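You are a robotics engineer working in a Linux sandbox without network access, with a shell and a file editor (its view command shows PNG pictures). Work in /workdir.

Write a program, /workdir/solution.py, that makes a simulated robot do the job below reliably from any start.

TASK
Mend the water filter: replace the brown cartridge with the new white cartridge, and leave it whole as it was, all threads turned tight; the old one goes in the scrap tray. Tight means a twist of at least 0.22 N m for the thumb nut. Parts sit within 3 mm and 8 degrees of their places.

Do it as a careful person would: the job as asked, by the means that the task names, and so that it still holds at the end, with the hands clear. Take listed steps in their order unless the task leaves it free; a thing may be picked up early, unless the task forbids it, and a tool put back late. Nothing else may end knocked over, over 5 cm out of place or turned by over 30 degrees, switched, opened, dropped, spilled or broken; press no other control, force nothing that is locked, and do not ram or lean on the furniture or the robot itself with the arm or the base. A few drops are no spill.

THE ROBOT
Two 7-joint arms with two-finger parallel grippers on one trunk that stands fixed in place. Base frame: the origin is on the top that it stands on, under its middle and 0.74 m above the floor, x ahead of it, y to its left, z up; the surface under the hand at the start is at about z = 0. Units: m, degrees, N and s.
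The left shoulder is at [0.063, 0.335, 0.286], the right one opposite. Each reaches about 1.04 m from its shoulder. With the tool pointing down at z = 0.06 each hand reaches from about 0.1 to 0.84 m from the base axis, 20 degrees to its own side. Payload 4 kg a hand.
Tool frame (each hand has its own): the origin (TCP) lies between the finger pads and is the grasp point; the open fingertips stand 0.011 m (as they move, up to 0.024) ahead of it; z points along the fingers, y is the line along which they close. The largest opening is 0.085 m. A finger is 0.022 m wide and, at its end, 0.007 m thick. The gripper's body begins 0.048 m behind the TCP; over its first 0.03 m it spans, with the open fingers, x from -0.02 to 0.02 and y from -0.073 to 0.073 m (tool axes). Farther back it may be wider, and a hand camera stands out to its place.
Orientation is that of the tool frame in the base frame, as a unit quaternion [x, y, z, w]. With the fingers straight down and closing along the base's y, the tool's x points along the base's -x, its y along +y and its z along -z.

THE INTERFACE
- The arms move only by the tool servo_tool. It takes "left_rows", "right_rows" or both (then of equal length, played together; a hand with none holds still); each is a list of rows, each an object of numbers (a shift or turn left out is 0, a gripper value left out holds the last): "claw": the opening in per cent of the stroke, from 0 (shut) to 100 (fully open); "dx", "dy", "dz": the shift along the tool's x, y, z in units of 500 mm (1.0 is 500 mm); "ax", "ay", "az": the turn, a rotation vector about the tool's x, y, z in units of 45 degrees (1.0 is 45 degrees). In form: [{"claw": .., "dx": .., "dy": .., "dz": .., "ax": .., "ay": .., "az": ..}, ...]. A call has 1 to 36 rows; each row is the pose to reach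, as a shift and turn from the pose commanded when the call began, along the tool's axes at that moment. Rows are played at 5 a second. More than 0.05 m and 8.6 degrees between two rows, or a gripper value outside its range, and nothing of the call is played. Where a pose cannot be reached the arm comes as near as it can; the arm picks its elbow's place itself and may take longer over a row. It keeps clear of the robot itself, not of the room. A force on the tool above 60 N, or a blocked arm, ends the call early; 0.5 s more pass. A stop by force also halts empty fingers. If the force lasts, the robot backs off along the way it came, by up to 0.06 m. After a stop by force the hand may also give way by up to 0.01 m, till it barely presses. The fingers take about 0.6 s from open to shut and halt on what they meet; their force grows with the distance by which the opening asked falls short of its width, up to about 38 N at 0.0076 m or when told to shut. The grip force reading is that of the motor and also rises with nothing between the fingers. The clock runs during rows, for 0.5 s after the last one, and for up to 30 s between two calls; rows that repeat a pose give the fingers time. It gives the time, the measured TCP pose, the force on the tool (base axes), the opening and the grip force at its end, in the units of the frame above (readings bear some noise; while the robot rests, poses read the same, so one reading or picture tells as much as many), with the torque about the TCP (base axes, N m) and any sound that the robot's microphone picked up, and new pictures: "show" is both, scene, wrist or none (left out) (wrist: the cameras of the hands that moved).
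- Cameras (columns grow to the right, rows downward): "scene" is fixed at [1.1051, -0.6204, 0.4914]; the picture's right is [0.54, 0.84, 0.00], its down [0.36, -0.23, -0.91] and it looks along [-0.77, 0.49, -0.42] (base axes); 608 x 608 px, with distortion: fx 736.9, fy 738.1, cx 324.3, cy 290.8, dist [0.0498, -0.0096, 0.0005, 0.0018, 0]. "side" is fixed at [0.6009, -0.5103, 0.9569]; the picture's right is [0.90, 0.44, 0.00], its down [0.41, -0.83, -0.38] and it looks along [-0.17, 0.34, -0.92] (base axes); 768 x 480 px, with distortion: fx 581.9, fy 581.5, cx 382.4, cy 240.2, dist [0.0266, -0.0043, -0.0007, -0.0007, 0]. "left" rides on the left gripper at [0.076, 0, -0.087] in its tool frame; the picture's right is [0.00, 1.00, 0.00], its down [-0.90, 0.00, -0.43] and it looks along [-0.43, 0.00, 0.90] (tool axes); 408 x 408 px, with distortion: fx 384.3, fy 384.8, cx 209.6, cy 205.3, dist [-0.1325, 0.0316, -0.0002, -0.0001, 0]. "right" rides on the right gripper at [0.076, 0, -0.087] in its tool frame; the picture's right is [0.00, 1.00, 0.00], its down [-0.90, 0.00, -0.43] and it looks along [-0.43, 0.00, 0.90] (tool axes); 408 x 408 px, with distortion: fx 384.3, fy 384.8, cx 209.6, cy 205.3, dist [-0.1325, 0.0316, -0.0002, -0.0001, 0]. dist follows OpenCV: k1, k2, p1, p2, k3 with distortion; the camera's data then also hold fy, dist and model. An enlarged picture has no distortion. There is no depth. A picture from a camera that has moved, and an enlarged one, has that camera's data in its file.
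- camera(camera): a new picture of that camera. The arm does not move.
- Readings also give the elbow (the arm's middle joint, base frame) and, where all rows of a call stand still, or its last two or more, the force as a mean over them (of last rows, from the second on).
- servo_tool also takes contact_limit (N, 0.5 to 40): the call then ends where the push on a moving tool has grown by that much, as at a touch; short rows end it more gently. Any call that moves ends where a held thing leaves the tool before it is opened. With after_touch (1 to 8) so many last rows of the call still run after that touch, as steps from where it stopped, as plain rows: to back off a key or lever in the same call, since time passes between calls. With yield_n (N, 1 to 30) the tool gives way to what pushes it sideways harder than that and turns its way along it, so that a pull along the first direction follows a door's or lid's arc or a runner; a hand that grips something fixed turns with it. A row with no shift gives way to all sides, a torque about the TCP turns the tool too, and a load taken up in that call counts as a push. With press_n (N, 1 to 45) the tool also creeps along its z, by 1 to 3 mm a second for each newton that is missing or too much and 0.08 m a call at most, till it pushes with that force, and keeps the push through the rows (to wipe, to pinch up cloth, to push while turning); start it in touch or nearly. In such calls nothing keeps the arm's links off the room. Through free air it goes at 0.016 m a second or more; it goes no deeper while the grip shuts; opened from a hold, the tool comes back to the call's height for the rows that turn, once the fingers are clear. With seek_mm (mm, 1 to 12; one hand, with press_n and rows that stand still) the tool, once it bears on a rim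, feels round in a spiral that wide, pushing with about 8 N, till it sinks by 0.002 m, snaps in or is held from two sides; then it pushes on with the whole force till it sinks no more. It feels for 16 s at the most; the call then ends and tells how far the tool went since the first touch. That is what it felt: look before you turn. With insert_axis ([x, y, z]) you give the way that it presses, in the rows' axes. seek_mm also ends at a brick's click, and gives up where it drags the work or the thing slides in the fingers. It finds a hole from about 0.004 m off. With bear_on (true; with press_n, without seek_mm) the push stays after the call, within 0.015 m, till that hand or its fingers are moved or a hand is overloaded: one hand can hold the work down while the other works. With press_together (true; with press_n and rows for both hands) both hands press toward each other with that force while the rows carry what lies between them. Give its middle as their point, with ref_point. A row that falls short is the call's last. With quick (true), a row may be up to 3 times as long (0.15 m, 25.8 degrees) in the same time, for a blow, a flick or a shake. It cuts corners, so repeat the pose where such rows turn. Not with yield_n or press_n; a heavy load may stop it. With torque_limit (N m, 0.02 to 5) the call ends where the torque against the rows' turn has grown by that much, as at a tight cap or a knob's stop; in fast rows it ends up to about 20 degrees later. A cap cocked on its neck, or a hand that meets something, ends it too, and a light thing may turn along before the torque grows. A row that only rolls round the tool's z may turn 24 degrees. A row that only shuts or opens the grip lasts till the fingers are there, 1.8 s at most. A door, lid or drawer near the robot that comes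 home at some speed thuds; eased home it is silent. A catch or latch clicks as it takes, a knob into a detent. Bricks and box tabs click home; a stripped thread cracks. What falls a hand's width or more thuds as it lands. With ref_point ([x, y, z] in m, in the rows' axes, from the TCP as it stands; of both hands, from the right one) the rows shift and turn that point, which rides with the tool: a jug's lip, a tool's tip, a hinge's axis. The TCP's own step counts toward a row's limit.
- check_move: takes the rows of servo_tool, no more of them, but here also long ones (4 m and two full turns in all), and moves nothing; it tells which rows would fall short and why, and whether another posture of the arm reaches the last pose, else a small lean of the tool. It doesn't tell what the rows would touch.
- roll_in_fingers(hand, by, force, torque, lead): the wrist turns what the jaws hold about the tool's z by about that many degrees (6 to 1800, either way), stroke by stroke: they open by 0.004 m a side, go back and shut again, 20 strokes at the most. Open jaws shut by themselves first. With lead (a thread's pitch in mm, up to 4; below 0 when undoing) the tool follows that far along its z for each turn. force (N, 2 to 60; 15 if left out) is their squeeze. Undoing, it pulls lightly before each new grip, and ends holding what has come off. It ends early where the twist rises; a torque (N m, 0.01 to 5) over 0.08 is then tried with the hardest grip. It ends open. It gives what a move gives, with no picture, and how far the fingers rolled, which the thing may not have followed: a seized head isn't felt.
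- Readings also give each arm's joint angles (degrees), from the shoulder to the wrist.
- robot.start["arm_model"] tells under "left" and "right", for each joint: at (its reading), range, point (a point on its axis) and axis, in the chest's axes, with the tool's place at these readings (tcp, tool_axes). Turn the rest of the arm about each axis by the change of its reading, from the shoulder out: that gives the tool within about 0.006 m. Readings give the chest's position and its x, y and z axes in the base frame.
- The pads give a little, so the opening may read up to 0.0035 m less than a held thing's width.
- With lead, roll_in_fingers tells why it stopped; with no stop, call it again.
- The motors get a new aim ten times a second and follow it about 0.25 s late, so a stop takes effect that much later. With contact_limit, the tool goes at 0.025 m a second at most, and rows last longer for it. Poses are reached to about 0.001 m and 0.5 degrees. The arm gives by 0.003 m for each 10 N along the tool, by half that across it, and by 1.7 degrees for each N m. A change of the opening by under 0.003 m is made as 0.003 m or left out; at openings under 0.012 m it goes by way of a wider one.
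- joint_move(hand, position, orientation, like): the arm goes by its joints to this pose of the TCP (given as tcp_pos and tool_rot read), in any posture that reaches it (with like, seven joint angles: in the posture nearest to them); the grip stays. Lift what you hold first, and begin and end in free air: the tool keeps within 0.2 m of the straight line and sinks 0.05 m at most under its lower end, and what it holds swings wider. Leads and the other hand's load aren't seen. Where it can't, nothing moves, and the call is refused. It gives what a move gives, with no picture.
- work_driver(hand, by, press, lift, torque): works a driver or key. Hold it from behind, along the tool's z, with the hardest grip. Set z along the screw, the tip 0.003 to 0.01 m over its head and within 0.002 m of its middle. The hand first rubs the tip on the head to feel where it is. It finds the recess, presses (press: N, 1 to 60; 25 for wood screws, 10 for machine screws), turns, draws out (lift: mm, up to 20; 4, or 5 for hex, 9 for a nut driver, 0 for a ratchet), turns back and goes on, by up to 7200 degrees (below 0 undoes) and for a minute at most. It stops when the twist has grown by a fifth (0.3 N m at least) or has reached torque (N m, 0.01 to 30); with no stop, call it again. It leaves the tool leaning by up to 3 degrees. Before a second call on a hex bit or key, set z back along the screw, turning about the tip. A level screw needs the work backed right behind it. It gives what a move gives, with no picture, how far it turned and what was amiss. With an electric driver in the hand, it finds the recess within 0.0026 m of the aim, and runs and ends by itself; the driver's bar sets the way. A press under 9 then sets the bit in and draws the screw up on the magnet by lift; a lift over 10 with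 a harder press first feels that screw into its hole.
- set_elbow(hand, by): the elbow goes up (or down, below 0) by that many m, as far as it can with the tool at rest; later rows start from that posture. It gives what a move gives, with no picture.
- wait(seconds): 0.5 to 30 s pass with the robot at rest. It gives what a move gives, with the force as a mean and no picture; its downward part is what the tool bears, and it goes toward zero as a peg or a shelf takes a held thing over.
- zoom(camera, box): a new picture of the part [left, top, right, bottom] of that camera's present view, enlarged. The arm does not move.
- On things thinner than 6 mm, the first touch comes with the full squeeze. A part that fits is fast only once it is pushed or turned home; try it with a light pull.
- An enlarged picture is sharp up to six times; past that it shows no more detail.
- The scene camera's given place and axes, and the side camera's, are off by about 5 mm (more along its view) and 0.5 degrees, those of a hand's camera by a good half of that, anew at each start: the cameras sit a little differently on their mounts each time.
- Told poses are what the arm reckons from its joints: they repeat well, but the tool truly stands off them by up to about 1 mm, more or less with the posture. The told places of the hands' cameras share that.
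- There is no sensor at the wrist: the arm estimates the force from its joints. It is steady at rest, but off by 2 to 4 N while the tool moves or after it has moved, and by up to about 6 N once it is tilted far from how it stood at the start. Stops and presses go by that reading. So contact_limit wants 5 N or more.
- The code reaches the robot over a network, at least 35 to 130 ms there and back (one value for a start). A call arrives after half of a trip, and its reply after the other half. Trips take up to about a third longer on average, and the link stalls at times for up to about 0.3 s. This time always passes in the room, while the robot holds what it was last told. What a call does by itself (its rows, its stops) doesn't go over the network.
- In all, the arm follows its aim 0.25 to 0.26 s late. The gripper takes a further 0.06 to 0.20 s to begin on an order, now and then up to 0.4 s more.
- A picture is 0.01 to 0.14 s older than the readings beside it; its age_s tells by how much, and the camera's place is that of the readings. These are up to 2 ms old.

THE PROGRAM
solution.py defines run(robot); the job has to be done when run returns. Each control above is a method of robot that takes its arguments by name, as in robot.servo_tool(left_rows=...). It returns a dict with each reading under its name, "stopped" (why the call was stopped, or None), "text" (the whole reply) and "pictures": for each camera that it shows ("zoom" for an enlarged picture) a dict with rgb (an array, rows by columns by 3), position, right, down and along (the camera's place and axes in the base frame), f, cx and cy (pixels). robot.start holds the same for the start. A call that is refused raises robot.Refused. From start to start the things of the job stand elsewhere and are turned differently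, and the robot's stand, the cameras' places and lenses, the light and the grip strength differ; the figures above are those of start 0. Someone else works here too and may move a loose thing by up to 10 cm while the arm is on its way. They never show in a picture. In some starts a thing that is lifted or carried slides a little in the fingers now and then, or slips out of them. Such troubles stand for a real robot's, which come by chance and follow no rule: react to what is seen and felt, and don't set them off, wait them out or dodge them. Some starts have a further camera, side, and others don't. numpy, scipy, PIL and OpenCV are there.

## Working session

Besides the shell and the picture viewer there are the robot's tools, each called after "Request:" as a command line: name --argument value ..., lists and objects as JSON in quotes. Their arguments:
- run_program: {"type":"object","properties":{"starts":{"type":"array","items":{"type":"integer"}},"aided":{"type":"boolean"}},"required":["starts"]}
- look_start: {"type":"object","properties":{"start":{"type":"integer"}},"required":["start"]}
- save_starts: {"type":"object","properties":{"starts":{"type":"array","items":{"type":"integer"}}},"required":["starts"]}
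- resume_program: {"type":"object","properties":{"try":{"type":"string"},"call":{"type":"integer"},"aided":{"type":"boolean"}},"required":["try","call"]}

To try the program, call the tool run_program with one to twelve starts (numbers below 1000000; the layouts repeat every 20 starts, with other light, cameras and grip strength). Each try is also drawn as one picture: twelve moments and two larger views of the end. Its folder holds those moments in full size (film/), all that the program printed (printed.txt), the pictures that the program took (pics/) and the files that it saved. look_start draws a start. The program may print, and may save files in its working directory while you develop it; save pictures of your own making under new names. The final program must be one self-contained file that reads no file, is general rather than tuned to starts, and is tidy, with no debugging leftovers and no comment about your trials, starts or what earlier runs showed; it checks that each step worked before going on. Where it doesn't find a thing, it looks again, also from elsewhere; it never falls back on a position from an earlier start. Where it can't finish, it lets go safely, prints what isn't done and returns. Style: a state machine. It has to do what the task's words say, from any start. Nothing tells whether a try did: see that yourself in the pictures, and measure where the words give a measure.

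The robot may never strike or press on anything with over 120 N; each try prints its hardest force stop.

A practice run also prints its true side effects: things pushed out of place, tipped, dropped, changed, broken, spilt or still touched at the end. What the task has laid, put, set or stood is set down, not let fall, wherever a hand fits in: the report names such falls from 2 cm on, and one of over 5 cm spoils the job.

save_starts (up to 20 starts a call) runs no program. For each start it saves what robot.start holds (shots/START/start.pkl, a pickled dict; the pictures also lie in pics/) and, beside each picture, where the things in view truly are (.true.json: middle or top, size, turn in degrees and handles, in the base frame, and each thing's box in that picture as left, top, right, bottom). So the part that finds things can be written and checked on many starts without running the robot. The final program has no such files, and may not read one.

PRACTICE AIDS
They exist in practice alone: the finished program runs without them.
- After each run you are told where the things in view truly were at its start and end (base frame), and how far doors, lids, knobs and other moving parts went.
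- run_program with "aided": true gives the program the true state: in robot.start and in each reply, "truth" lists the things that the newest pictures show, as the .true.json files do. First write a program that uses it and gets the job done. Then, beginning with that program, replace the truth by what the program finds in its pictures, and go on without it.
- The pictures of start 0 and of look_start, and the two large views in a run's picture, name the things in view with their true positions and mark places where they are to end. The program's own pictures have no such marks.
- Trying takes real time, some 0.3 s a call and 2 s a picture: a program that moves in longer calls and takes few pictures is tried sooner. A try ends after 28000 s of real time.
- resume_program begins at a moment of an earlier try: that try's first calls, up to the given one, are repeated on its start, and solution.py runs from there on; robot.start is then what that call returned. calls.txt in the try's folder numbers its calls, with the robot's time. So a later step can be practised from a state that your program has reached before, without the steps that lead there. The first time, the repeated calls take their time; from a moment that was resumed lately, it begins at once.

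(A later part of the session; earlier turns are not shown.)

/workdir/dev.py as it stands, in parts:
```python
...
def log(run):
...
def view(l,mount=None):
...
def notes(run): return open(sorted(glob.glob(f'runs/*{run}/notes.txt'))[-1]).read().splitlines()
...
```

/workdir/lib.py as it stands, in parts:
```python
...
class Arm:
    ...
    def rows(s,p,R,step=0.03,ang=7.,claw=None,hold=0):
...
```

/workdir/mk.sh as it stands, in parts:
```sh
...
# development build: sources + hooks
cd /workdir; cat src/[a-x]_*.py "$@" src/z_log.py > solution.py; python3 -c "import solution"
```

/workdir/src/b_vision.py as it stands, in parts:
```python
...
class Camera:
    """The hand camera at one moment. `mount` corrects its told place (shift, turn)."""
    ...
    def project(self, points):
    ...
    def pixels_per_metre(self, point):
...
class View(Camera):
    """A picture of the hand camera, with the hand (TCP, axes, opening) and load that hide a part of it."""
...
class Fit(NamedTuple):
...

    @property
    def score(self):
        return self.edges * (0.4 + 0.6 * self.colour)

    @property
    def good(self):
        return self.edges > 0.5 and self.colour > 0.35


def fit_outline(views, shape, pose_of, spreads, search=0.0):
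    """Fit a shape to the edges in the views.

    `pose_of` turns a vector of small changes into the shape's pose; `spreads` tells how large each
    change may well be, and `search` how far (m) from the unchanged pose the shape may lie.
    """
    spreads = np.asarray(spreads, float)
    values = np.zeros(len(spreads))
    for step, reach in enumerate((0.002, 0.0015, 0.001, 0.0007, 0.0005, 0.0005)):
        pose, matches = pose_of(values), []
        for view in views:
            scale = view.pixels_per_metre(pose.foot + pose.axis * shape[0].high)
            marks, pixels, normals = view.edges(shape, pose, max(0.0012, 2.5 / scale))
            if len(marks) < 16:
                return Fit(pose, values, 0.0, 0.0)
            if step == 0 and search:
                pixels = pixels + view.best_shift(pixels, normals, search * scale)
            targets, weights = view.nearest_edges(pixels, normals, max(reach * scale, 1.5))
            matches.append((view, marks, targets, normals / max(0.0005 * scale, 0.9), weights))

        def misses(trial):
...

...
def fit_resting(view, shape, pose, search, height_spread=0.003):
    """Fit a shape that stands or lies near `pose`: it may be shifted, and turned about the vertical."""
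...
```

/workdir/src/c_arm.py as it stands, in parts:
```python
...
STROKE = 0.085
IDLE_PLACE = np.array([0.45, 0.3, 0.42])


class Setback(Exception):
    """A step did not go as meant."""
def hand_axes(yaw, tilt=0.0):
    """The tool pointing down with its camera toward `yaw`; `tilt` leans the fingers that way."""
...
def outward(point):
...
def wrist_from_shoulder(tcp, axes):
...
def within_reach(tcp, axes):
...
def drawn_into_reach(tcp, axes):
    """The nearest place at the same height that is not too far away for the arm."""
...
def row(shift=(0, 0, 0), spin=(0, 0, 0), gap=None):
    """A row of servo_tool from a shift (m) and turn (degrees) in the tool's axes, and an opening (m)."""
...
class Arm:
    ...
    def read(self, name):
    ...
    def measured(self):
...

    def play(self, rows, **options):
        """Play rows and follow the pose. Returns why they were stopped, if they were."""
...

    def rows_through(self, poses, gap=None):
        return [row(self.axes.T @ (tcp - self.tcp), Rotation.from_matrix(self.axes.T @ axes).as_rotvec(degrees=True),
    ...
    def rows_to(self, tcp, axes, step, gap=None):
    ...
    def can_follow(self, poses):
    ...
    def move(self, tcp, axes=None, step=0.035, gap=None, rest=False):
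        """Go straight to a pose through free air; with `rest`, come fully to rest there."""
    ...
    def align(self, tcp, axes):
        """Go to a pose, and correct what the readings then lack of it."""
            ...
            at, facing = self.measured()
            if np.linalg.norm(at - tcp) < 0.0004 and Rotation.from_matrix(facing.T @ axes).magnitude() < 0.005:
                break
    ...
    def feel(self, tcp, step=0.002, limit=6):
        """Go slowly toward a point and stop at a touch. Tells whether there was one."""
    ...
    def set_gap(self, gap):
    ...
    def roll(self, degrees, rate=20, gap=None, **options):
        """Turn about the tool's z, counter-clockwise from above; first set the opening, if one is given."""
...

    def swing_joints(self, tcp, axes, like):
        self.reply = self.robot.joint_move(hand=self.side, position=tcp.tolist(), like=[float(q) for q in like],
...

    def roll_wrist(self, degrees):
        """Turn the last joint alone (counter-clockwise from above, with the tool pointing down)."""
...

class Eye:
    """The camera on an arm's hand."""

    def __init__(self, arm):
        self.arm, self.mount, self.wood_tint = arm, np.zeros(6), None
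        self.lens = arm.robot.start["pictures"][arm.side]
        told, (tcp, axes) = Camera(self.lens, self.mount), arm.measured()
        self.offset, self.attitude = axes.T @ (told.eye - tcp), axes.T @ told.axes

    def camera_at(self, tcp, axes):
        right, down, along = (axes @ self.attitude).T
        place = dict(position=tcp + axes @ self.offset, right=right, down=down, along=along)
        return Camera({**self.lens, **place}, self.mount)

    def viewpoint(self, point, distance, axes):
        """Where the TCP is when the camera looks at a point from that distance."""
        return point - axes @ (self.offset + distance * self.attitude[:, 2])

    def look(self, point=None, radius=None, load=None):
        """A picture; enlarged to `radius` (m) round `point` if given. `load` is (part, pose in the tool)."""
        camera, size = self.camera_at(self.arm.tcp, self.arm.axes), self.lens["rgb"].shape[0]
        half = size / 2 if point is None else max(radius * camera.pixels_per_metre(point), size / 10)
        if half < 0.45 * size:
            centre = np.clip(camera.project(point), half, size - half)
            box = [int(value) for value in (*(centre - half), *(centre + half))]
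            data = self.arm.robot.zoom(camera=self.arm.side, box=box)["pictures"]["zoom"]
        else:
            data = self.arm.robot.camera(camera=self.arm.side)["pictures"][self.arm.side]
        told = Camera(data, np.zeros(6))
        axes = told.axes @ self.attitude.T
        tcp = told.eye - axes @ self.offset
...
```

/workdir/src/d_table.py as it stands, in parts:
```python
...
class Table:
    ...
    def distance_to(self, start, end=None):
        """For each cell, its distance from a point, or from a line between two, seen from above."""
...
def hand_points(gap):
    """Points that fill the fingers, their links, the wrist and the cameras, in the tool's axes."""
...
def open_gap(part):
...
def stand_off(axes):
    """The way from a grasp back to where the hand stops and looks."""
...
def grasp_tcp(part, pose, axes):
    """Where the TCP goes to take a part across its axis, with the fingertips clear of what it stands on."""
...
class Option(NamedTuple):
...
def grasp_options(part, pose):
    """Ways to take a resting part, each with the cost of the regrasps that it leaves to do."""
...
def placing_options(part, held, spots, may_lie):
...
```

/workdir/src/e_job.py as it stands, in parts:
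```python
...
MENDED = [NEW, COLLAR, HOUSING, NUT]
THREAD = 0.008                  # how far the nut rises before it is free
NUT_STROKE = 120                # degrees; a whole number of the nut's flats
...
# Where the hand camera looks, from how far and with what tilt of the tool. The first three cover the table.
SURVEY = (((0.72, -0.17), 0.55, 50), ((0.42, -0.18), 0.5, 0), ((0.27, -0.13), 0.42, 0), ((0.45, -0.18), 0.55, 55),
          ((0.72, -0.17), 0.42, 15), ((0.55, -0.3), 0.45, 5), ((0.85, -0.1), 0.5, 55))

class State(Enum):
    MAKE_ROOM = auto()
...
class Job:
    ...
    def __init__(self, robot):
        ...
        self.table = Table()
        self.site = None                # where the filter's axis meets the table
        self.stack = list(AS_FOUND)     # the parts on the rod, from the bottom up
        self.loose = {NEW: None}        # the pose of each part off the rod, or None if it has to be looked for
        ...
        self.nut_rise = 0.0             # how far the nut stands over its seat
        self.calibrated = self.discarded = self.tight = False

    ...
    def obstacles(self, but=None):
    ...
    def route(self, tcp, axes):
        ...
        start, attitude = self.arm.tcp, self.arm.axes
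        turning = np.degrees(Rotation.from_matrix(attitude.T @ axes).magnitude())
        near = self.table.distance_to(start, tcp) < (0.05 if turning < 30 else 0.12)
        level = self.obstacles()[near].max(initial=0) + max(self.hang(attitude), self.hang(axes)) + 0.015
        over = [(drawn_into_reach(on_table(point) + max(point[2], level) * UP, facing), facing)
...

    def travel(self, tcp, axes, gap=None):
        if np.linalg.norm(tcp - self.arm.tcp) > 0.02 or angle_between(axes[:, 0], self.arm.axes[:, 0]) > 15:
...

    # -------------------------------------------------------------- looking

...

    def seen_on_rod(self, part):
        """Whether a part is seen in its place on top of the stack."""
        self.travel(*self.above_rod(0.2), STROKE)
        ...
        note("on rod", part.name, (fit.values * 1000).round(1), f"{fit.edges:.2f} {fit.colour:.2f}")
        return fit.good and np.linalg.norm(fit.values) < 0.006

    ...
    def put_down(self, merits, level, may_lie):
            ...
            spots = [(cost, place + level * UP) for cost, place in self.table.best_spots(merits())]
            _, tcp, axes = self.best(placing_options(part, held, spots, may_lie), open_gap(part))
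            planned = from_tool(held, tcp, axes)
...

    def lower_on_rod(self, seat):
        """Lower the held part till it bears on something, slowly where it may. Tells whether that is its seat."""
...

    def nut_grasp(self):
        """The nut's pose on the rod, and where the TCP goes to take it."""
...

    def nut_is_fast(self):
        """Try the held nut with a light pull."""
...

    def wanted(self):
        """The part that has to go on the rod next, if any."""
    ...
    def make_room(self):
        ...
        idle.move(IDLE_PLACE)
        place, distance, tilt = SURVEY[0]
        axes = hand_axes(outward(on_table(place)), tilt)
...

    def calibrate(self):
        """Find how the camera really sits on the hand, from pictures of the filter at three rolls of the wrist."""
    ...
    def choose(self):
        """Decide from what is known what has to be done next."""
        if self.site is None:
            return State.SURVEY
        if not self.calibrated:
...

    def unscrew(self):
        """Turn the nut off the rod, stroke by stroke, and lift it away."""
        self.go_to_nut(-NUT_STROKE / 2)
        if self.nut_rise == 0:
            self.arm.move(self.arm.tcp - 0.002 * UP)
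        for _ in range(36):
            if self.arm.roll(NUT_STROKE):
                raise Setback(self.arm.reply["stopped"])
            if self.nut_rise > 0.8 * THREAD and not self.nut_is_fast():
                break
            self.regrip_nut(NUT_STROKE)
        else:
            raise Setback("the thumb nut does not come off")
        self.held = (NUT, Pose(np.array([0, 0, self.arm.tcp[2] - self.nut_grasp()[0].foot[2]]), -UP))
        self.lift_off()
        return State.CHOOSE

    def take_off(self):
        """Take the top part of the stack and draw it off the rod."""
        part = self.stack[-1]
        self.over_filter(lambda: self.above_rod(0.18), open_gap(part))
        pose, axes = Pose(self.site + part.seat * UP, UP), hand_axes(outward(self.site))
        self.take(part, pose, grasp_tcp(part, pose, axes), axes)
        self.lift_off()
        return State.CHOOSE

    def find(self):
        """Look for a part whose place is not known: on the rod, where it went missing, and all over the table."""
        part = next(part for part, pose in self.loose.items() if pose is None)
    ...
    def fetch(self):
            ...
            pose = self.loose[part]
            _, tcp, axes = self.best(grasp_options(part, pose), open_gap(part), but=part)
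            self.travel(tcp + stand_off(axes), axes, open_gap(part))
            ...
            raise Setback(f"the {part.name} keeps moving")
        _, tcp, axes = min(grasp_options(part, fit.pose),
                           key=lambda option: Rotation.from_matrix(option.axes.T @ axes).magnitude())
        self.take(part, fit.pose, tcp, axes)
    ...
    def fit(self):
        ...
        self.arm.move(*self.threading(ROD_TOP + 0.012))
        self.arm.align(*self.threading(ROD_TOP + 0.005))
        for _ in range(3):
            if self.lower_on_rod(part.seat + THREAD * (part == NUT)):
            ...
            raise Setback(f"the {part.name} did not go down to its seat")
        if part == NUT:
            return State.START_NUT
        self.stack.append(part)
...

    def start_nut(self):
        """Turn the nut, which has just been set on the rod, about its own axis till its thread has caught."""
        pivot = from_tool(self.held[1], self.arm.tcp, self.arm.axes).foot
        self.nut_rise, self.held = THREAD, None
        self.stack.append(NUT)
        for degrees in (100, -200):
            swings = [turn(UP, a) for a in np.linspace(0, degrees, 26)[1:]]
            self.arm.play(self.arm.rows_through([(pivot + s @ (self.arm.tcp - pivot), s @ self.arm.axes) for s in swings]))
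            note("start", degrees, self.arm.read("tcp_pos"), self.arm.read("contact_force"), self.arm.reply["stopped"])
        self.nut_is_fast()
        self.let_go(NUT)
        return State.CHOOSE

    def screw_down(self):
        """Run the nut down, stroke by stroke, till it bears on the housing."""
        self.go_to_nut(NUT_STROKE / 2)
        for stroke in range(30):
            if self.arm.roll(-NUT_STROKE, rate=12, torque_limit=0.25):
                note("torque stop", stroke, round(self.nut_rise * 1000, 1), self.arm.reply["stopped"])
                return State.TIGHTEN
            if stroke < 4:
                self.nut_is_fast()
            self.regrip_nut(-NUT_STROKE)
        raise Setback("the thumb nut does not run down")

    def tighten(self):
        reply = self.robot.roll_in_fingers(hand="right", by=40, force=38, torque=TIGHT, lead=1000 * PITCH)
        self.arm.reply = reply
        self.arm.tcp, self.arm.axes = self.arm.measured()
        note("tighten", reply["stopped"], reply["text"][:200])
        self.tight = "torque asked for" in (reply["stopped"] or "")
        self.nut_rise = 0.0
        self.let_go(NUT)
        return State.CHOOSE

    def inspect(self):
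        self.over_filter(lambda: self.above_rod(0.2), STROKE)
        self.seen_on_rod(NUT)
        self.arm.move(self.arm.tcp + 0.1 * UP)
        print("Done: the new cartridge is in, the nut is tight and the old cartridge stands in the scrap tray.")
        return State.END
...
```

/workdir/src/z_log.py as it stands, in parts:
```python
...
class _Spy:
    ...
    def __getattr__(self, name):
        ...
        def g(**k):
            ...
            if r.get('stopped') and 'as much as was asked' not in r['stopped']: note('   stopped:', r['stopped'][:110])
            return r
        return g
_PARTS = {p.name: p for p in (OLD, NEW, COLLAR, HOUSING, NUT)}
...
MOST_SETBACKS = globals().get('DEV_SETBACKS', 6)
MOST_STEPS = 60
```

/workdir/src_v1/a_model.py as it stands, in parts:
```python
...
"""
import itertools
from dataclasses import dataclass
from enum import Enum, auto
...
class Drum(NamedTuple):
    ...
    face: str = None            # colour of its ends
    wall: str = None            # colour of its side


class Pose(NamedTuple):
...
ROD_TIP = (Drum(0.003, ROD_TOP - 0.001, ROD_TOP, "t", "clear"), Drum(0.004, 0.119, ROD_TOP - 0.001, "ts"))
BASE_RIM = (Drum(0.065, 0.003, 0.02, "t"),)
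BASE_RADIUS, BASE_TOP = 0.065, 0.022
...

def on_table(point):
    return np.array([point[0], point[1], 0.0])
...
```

```bash
cd /workdir && cat > ed.py <<'E'
def sub(path, old, new, count=1):
    path='/workdir/src/'+path
    s=open(path).read()
    assert old in s, (path, old[:70])
    open(path,'w').write(s.replace(old,new,count))
def between(path, start, end, new):
    path='/workdir/src/'+path
    s=open(path).read()
    i=s.index(start); j=s.index(end,i+1) if end else len(s)
    open(path,'w').write(s[:i]+new+s[j:])
E
python3 - <<'E'
from ed import *
# model
sub('a_model.py','import itertools\n','import contextlib\nimport itertools\n')
sub('a_model.py','''    wall: str = None            # colour of its side
''','''    wall: str = None            # colour of its side
    bevel: float = 0.0005       # how far off its edges may seem to lie
''')
sub('a_model.py','BASE_RIM = (Drum(0.065, 0.003, 0.02, "t"),)','BASE_RIM = (Drum(0.065, 0.003, 0.02, "t", bevel=0.0014),)')
sub('b_vision.py','''            matches.append((view, marks, targets, normals / max(0.0005 * scale, 0.9), weights))
''','''            bevels = np.array([drum.bevel for drum in shape])[marks[:, :1].astype(int)]
            matches.append((view, marks, targets, normals / np.maximum(bevels * scale, 0.9), weights))
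''')
# arm
sub('c_arm.py','''IDLE_PLACE = np.array([0.45, 0.3, 0.42])
''','''IDLE_PLACE = np.array([0.45, 0.3, 0.42])    # for the left hand
EASY_PLACE = np.array([0.62, -0.22, 0.34])  # for the right hand to change its posture
''')
between('c_arm.py','    def play(self','    def rows_through','''    @property
    def wound_up(self):
        """Whether a joint that turns about its link is near its end, or the shoulder is bent over backward."""
        joints = self.read("joint angles")
        stretched = np.linalg.norm(wrist_from_shoulder(self.tcp, self.axes)[:2]) > 0.35
        return abs(joints[::2]).max() > 168 or (stretched and joints[1] < 0)

    def follow(self, reply):
        """Take the pose from the reply to a call that went its own way. Returns why it stopped, if it did."""
        self.reply = reply
        self.tcp, self.axes = self.measured()
        return reply["stopped"]

    def play(self, rows, **options):
        """Play rows and follow the pose. Returns why they were not played to the end, if they were not."""
        reply = self.reply = self.robot.servo_tool(**{f"{self.side}_rows": rows}, **options)
        if reply["stopped"] or "press_n" in options:
            return self.follow(reply)
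        last = np.array(list(rows[-1].values()))
        self.tcp = self.tcp + self.axes @ last[:3] * 0.5
        self.axes = self.axes @ Rotation.from_rotvec(last[3:6] * 45, degrees=True).as_matrix()
        at, facing = self.measured()
        if np.linalg.norm(at - self.tcp) > 0.008 or angle_of(facing.T @ self.axes) > 5:
            self.follow(reply)
            return "the arm fell short of its aim" if "out of reach" in reply["text"] else None
        return None

''')
sub('a_model.py','''def on_table(point):''','''def angle_of(rotation):
    return np.degrees(Rotation.from_matrix(rotation).magnitude())


def on_table(point):''')
sub('c_arm.py','Rotation.from_matrix(facing.T @ axes).magnitude() < 0.005','angle_of(facing.T @ axes) < 0.3')
sub('c_arm.py','np.linalg.norm(at - tcp) < 0.0004','np.linalg.norm(at - tcp) < 0.00035')
between('c_arm.py','    def swing_joints','    def roll_wrist','''    def screw(self, degrees, torque):
        """Turn what is between the fingers clockwise along its thread. Tells whether the twist rose to `torque`."""
        stopped = self.follow(self.robot.roll_in_fingers(hand=self.side, by=degrees, force=38, torque=torque,
                                                         lead=1000 * PITCH))
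        note("screw", degrees, [line for line in self.reply["text"].splitlines() if "roll" in line])
        if stopped and "torque asked for" not in stopped:
            raise Setback(stopped)
        return bool(stopped)

    def swing_joints(self, tcp, axes, like):
        if self.follow(self.robot.joint_move(hand=self.side, position=tcp.tolist(), like=[float(q) for q in like],
                                             orientation=Rotation.from_matrix(axes).as_quat().tolist())):
            raise Setback(self.reply["stopped"])

    def unwind(self):
        """Rise over everything, and go by the joints into an easy posture, if there is a way to it."""
        over = drawn_into_reach(on_table(self.tcp) + max(self.tcp[2], EASY_PLACE[2]) * UP, self.axes)
        self.play(self.rows_to(over, self.axes, 0.035))
        yaw = outward(EASY_PLACE)
        note("unwind", self.read("joint angles"))
        with contextlib.suppress(self.robot.Refused):
            self.swing_joints(EASY_PLACE, hand_axes(yaw), [yaw, 25, 0, 70, 0, 85, 0])
        note("unwound", self.read("joint angles"))

''')
between('c_arm.py','class Eye:',None,'''class Eye:
    """The camera on an arm's hand. Its place is reckoned from the arm's readings, so that both share one frame."""

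    def __init__(self, arm):
        self.arm, self.mount, self.wood_tint = arm, np.zeros(6), None
        self.lens = arm.robot.start["pictures"][arm.side]
        told, (tcp, axes) = Camera(self.lens, self.mount), arm.measured()
        self.offset, self.attitude = axes.T @ (told.eye - tcp), axes.T @ told.axes

    def viewpoint(self, point, distance, axes):
        """Where the TCP is when the camera looks at a point from that distance."""
        return point - axes @ (self.offset + distance * self.attitude[:, 2])

    def look(self, point=None, radius=None, load=None):
        """A picture; enlarged to `radius` (m) round `point` if given. `load` is (part, pose in the tool)."""
        tcp, axes = self.arm.measured()
        place = dict(zip(("right", "down", "along"), (axes @ self.attitude).T), position=tcp + axes @ self.offset)
        camera, size = Camera({**self.lens, **place}, self.mount), self.lens["rgb"].shape[0]
        half = size / 2 if point is None else max(radius * camera.pixels_per_metre(point), size / 10)
        if half < 0.45 * size:
            centre = np.clip(camera.project(point), half, size - half)
            box = [int(value) for value in (*(centre - half), *(centre + half))]
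            data = self.arm.robot.zoom(camera=self.arm.side, box=box)["pictures"]["zoom"]
        else:
            data = self.arm.robot.camera(camera=self.arm.side)["pictures"][self.arm.side]
        load = load and (load[0], from_tool(load[1], tcp, axes))
        return View({**data, **place}, self.mount, (tcp, axes, self.arm.gap), load, self.wood_tint)


''')
# job
sub('e_job.py','THREAD = 0.008 ','THREAD = 0.0075')
between('e_job.py','SURVEY = (','class State','''SURVEY = (((0.72, -0.17), 0.55, 50), ((0.27, -0.13), 0.42, 0), ((0.42, -0.18), 0.5, 0), ((0.45, -0.18), 0.55, 55),
          ((0.72, -0.17), 0.42, 15), ((0.55, -0.3), 0.45, 5), ((0.85, -0.1), 0.5, 55))


''')
sub('e_job.py','self.calibrated = self.discarded = self.tight = False','self.surveyed = self.calibrated = self.discarded = self.tight = False')
sub('e_job.py','''        turning = np.degrees(Rotation.from_matrix(attitude.T @ axes).magnitude())
        near = self.table.distance_to(start, tcp) < (0.05 if turning < 30 else 0.12)
''','''        near = self.table.distance_to(start, tcp) < (0.05 if angle_of(attitude.T @ axes) < 30 else 0.12)
''')
between('e_job.py','    def travel(self','    # -------------------------------------------------------------- looking','''    def travel(self, tcp, axes, gap=None, may_unwind=True):
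        if np.linalg.norm(tcp - self.arm.tcp) > 0.02 or angle_of(axes.T @ self.arm.axes) > 15:
            for point, facing in self.route(tcp, axes)[:-1]:
                if min(np.linalg.norm(point - self.arm.tcp), np.linalg.norm(point - tcp)) > 0.002:
                    self.arm.move(point, facing, gap=gap)
        self.arm.move(tcp, axes, gap=gap, rest=True)
        if may_unwind and not self.held and self.arm.wound_up:
            self.arm.unwind()
            self.travel(tcp, axes, gap, may_unwind=False)

    def rated(self, options, part, heights):
        """The options that are within reach, with the cost of what the hand might meet there."""
        hand = hand_points(open_gap(part))
        for cost, tcp, axes in options:
            if within_reach(tcp, axes) and within_reach(tcp + stand_off(axes), axes):
                points = tcp + hand @ axes.T
                overlap = np.maximum(self.table.at(heights, points) - points[:, 2], 0)
                yield Option(cost + 30 * overlap.max() + 2 * overlap.sum(), tcp, axes)

    def best(self, options):
        """The cheapest option that the arm can get to."""
        for option in sorted(options, key=lambda option: option.cost)[:25]:
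            _, tcp, axes = option
            if self.arm.can_follow(self.route(tcp + stand_off(axes), axes) + [(tcp, axes)]):
                note("option", round(option.cost, 2), tcp.round(3), "yaw", round(bearing(axes[:, 0])), "z", axes[:, 2].round(2))
                return option
        raise Setback("no way to reach there")

    def placings(self, spots, may_lie):
        """Rated ways to set the held part down; laying it down also costs what taking it up again will."""
        (part, held), heights = self.held, self.obstacles()
        for cost, tcp, axes in self.rated(placing_options(part, held, spots, may_lie), part, heights):
            pose = from_tool(held, tcp, axes)
            if pose.axis[2] < 0.6:
                cost += min((grasp.cost for grasp in self.rated(grasp_options(part, pose), part, heights)), default=9)
            yield Option(cost, tcp, axes)

''')
sub('e_job.py','''            self.site = None
            raise Setback("the filter is not where it was")''','''            self.surveyed = False
            raise Setback("the filter is not where it was")''')
sub('e_job.py','''    def seen_on_rod(self, part):
        """Whether a part is seen in its place on top of the stack."""''','''    def seen_on_rod(self, part):
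        """Whether a part is seen in its place on top of the stack."""''')
sub('e_job.py','return fit.good and np.linalg.norm(fit.values) < 0.006','return fit.good and np.linalg.norm(fit.values[:2]) < 0.006 and abs(fit.values[2]) < 0.003')
sub('e_job.py','''self.best(placing_options(part, held, spots, may_lie), open_gap(part))''','''self.best(self.placings(spots, may_lie))''')
sub('e_job.py','''self.best(grasp_options(part, pose), open_gap(part), but=part)''','''self.best(self.rated(grasp_options(part, pose), part, self.obstacles(but=part)))''')
sub('e_job.py','''        _, tcp, axes = min(grasp_options(part, fit.pose),
                           key=lambda option: Rotation.from_matrix(option.axes.T @ axes).magnitude())''',
'''        _, tcp, axes = min(grasp_options(part, fit.pose), key=lambda option: angle_of(option.axes.T @ axes))''')
between('e_job.py','    def lower_on_rod','    def nut_grasp','''    def foot_height(self):
        return from_tool(self.held[1], self.arm.tcp, self.arm.axes).foot[2]

    def lower_through(self, *stages):
        """Lower the held part's foot to one (height, step) after the other. Tells whether it met something."""
        return any(self.arm.feel(self.arm.tcp - (self.foot_height() - height) * UP, step)
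                   for height, step in stages if self.foot_height() > height + 0.001)

    def seat_on_rod(self):
        """Lower the held part from over the rod to its seat; where it catches, feel round for the way on."""
        part = self.held[0]
        entry = ROD_TOP - part.shape[0].low * (part == HOUSING)
        seat = part.seat + THREAD * (part == NUT)
        self.arm.align(*self.threading(ROD_TOP + 0.005))
        if part == HOUSING and not self.lower_through((entry + 0.005, 0.004)):
            self.arm.align(*self.threading(entry + 0.005))
        for _ in range(4):
            self.lower_through((max(entry - 0.016, seat + 0.006), 0.0015), (seat + 0.006, 0.004), (seat - 0.008, 0.0015))
            self.check_hold()
            note("seat", part.name, ((from_tool(self.held[1], *self.arm.measured()).foot - self.site - seat * UP) * 1000).round(1), self.arm.read("contact_force"))
            if self.foot_height() < seat + 0.0025:
                return
            self.arm.play([row()] * 5, press_n=8, seek_mm=3)
        raise Setback(f"the {part.name} did not go down to its seat")

''')
between('e_job.py','    def nut_is_fast','    def wanted','''    def comes_free(self):
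        """Try what is in the fingers with a light pull, and go back if it is fast."""
        start = self.arm.tcp
        fast = self.arm.feel(start + 0.007 * UP, step=0.001)
        note("pull", fast, round((self.arm.tcp[2] - start[2]) * 1000, 1), round(self.nut_rise * 1000, 1))
        if fast:
            self.arm.move(start)
        return not fast

    def lift_off(self):
        """Draw the held part off the rod."""
        self.arm.move(self.arm.tcp + (ROD_TOP + 0.015 - self.foot_height()) * UP, step=0.012, rest=True)
        self.stack.remove(self.held[0])
        self.check_hold()

''')
between('e_job.py','        place, distance, tilt = SURVEY[0]','    def calibrate','''        self.arm.unwind()
        return State.SURVEY

    def survey(self):
        """Map the table and find the filter."""
        views = self.map_table()
        self.eye.wood_tint = float(np.mean([view.wood_tint for view in views]))
        views = itertools.chain(views[-1:], self.views_from(SURVEY[3:] + SURVEY[:2]))
        self.site, self.surveyed = on_table(self.search(assembly(self.stack, self.nut_rise), views).foot), True
        return State.CHOOSE

''')
sub('e_job.py','        if self.site is None:\n            return State.SURVEY','        if not self.surveyed:\n            return State.SURVEY')
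between('e_job.py','    def unscrew','    def find(self','''    def unscrew(self):
        """Turn the nut off the rod, stroke by stroke, and lift it away."""
        self.go_to_nut(-NUT_STROKE / 2)
        self.tight = False
        for _ in range(36):
            if self.arm.roll(NUT_STROKE):
                raise Setback("the thumb nut could not be turned")
            grip_height = self.arm.tcp[2] - self.nut_grasp()[0].foot[2]
            if self.nut_rise > 0.85 * THREAD and self.comes_free():
                self.held, self.nut_rise = (NUT, Pose(grip_height * UP, -UP)), THREAD
                self.lift_off()
                return State.CHOOSE
            self.regrip_nut(NUT_STROKE)
        raise Setback("the thumb nut does not come off")

    def take_off(self):
        """Take the top part of the stack and draw it off the rod."""
        part = self.stack[-1]
        self.over_filter(lambda: self.above_rod(0.18), open_gap(part))
        pose, axes = Pose(self.site + part.seat * UP, UP), hand_axes(outward(self.site))
        self.take(part, pose, grasp_tcp(part, pose, axes), axes)
        if not self.comes_free():
            self.held = None
            raise Setback(f"the {part.name} is fast")
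        self.lift_off()
        return State.CHOOSE

''')
between('e_job.py','        self.arm.align(*self.threading(ROD_TOP + 0.005))\n        for _ in range(3):','        if part == NUT:\n            return State.START_NUT','        self.seat_on_rod()\n')
between('e_job.py','    def start_nut',None,'''    def start_nut(self):
        """Turn the nut, which has just been set on the rod, about its own axis till its thread has caught."""
        held, pivot = self.held, from_tool(self.held[1], self.arm.tcp, self.arm.axes).foot
        self.nut_rise, self.held = THREAD - 0.5 * PITCH, None
        self.stack.append(NUT)
        for degrees in (90, -180):
            swings = [turn(UP, angle) for angle in np.linspace(0, degrees, 25)[1:]]
            poses = [(pivot + swing @ (self.arm.tcp - pivot), swing @ self.arm.axes) for swing in swings]
            if self.arm.play(self.arm.rows_through(poses)):
                raise Setback("the thumb nut could not be turned")
            note("start", degrees, self.arm.read("tcp_pos"), self.arm.read("contact_force"))
        if self.comes_free():
            self.held = held
            raise Setback("the thumb nut has not caught its thread")
        self.let_go(NUT)
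        return State.SCREW_DOWN

    def screw_down(self):
        """Run the nut most of the way down in quick strokes."""
        self.go_to_nut(NUT_STROKE / 2)
        while self.nut_rise > 1.2 * PITCH and not self.arm.roll(-NUT_STROKE, rate=12, torque_limit=0.35):
            self.regrip_nut(-NUT_STROKE)
        note("run down to", round(self.nut_rise * 1000, 1))
        return State.TIGHTEN

    def tighten(self):
        """Turn the nut on till it takes the whole twist, and takes it again at a second try."""
        for _ in range(int(self.nut_rise / PITCH) + 3):
            self.tight = self.arm.screw(360, TIGHT) and self.arm.screw(30, TIGHT)
            self.nut_rise = 0.0 if self.tight else max(self.nut_rise - PITCH, 0.0)
            if self.tight:
                self.let_go(NUT)
                return State.CHOOSE
        raise Setback("the thumb nut does not get tight")

    def inspect(self):
        """See that the nut sits on the housing and the old cartridge in the tray, and move clear."""
        self.over_filter(lambda: self.above_rod(0.2), STROKE)
        if not self.seen_on_rod(NUT):
            self.nut_rise = 0.7 * THREAD
            return State.UNSCREW
        place = middle(OLD, self.loose[OLD])
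        self.loose[OLD] = self.search(OLD, self.views_from(((place[:2], 0.36, 0),) + SURVEY))
        self.discarded = self.table.in_tray(OLD, self.loose[OLD])
        if not self.discarded:
            return State.CHOOSE
        print("Done: the white cartridge is in, the thumb nut is tight and the brown cartridge is in the scrap tray.")
        return State.END

    def recover(self):
        """Free the hand, or note that its load is gone, and rise clear of everything."""
        if self.held:
            part = self.held[0]
            self.stack = [seated for seated in self.stack if seated != part]
            if not self.gripping(part):
                self.held, self.loose[part], self.lost_at = None, None, self.arm.tcp
        if not self.held and self.arm.gap > 0.01:
            self.arm.set_gap(self.arm.gap + 0.012)
        rise = max(0.03, 0.16 + self.hang(self.arm.axes) - self.arm.tcp[2]) if self.arm.tcp[2] < 0.3 else 0.0
        clear = drawn_into_reach(self.arm.tcp + rise * UP, self.arm.axes)
        wound_up = self.arm.wound_up
        self.arm.play(self.arm.rows_to(clear, self.arm.axes, 0.012))
        if wound_up:
            self.arm.unwind()
        return State.CHOOSE

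    def give_up(self):
        """Set down what is in the hand, move clear, and tell what is left undone."""
        with contextlib.suppress(Setback, self.robot.Refused):
            self.recover()
            if self.held:
                self.park()
        with contextlib.suppress(Setback, self.robot.Refused):
            if self.held:
                self.arm.feel(on_table(self.arm.tcp), step=0.005)
                self.let_go(self.held[0])
            self.recover()
        undone = [f"the {part.name} is not fitted" for part in MENDED if part not in self.stack]
        undone += ["the thumb nut is not tight"] * (not self.tight)
        undone += ["the brown cartridge is not in the scrap tray"] * (not self.discarded)
        print("Not done:", "; ".join(undone) or "the last check of the work")
        return State.END


def run(robot):
    job, state = Job(robot), State.MAKE_ROOM
    steps = setbacks = 0
    while state is not State.END:
        steps += state is not State.CHOOSE
        if steps > MOST_STEPS or setbacks > MOST_SETBACKS:
            state = State.GIVE_UP
        try:
            state = getattr(job, state.name.lower())()
        except (Setback, robot.Refused) as trouble:
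            print(f"Setback in {state.name}: {trouble}")
            setbacks, state = setbacks + 1, State.RECOVER
''')
sub('z_log.py',"            return r\n        return g","            if 'out of reach' in r.get('text', '') and name != 'check_move': note('   short:', [l for l in r['text'].splitlines() if 'out of reach' in l][0][60:200])\n            return r\n        return g")
sub('z_log.py','MOST_STEPS = 60','MOST_STEPS = 50')
E
./mk.sh; python3 - <<'E'
from dev import *
import re
for run in ('014_start135','014_start124','014_start120'):
    L=log(run); N=[n for n in notes(run) if n.startswith('filter')]; out=[]; new=False
    for n in N[:14]:
        i=int(n.split('#')[-1])-1; st=int(n.split()[1]); p=np.array([float(x) for x in re.search(r'\[(.*?)\]',n).group(1).split()])/1000
        new|=st==0
        v=view(L[i]); f=fit_resting(v,assembly((MENDED if new else AS_FOUND)[:st],0.004*new).shape,Pose(on_table(p)+[0.002,0.002,0],UP),0.006,0.0004)
        out.append(f'{st}:{n.split()[-3]}>{f.edges:.2f}{f.pose.foot*1000-[p[0]*1000,p[1]*1000,0]}')
    print(*out)
E
```

```text
4:0.58>0.76[ 0.04 -0.05  0.78] 4:0.67>0.72[ 0.08 -0.04 -0.38] 3:0.69>0.77[-0.11 -0.02 -0.17] 2:0.71>0.83[ 0.03  0.1  -0.36] 1:0.70>0.82[-0.03 -0.1  -0.07] 0:0.58>0.87[ 1.12  0.16 -0.68] 1:0.59>0.83[ 0.05 -0.02  0.19] 2:0.41>0.71[ 0.02 -0.07 -0.55] 3:0.48>0.69[ 0.05  0.14 -0.01] 3:0.44>0.63[0.14 0.13 0.03] 3:0.46>0.65[ 0.06  0.14 -0.11] 3:0.46>0.66[ 0.07  0.07 -0.23] 3:0.47>0.63[ 0.1   0.1  -0.17] 3:0.45>0.66[ 0.11  0.05 -0.21]
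4:0.51>0.72[ 0.33 -0.04  1.4 ] 4:0.66>0.79[ 0.06 -0.02 -0.14] 3:0.74>0.80[-0.11 -0.07  0.14] 2:0.80>0.92[-0.15 -0.06 -0.18] 1:0.76>0.84[-0.14 -0.08  0.17] 0:0.50>0.86[-0.02 -0.   -0.75] 1:0.61>0.77[ 0.13 -0.07 -0.3 ] 2:0.62>0.81[ 0.12 -0.08 -0.92] 3:0.54>0.69[ 0.15  0.09 -0.83] 4:0.51>0.71[-0.23  0.1  -0.62] 4:0.48>0.64[ 0.16  0.14 -0.15] 4:0.48>0.64[ 0.18  0.09 -0.02] 4:0.47>0.73[-0.55  0.06 -0.99] 4:0.65>0.70[-0.24  0.   -0.78]
4:0.57>0.62[ 0.11 -0.03 -2.  ] 4:0.68>0.82[ 0.11 -0.06 -0.31] 3:0.65>0.70[-0.01 -0.03 -0.33] 2:0.73>0.79[-0.01  0.06 -0.31] 1:0.71>0.78[-0.03 -0.01 -0.07] 0:0.61>0.89[ 0.63  0.09 -0.94] 1:0.55>0.70[ 0.04  0.11 -0.19] 2:0.42>0.66[ 0.03  0.09 -0.8 ] 3:0.48>0.68[-0.02  0.08 -0.51] 3:0.52>0.73[ 0.06  0.05 -0.54] 4:0.60>0.70[-0.28 -0.12 -0.46] 4:0.60>0.73[-0.04 -0.02  0.03] 4:0.58>0.69[-0.18 -0.11 -0.12] 4:0.61>0.69[ 0.04  0.02 -0.1 ]
```

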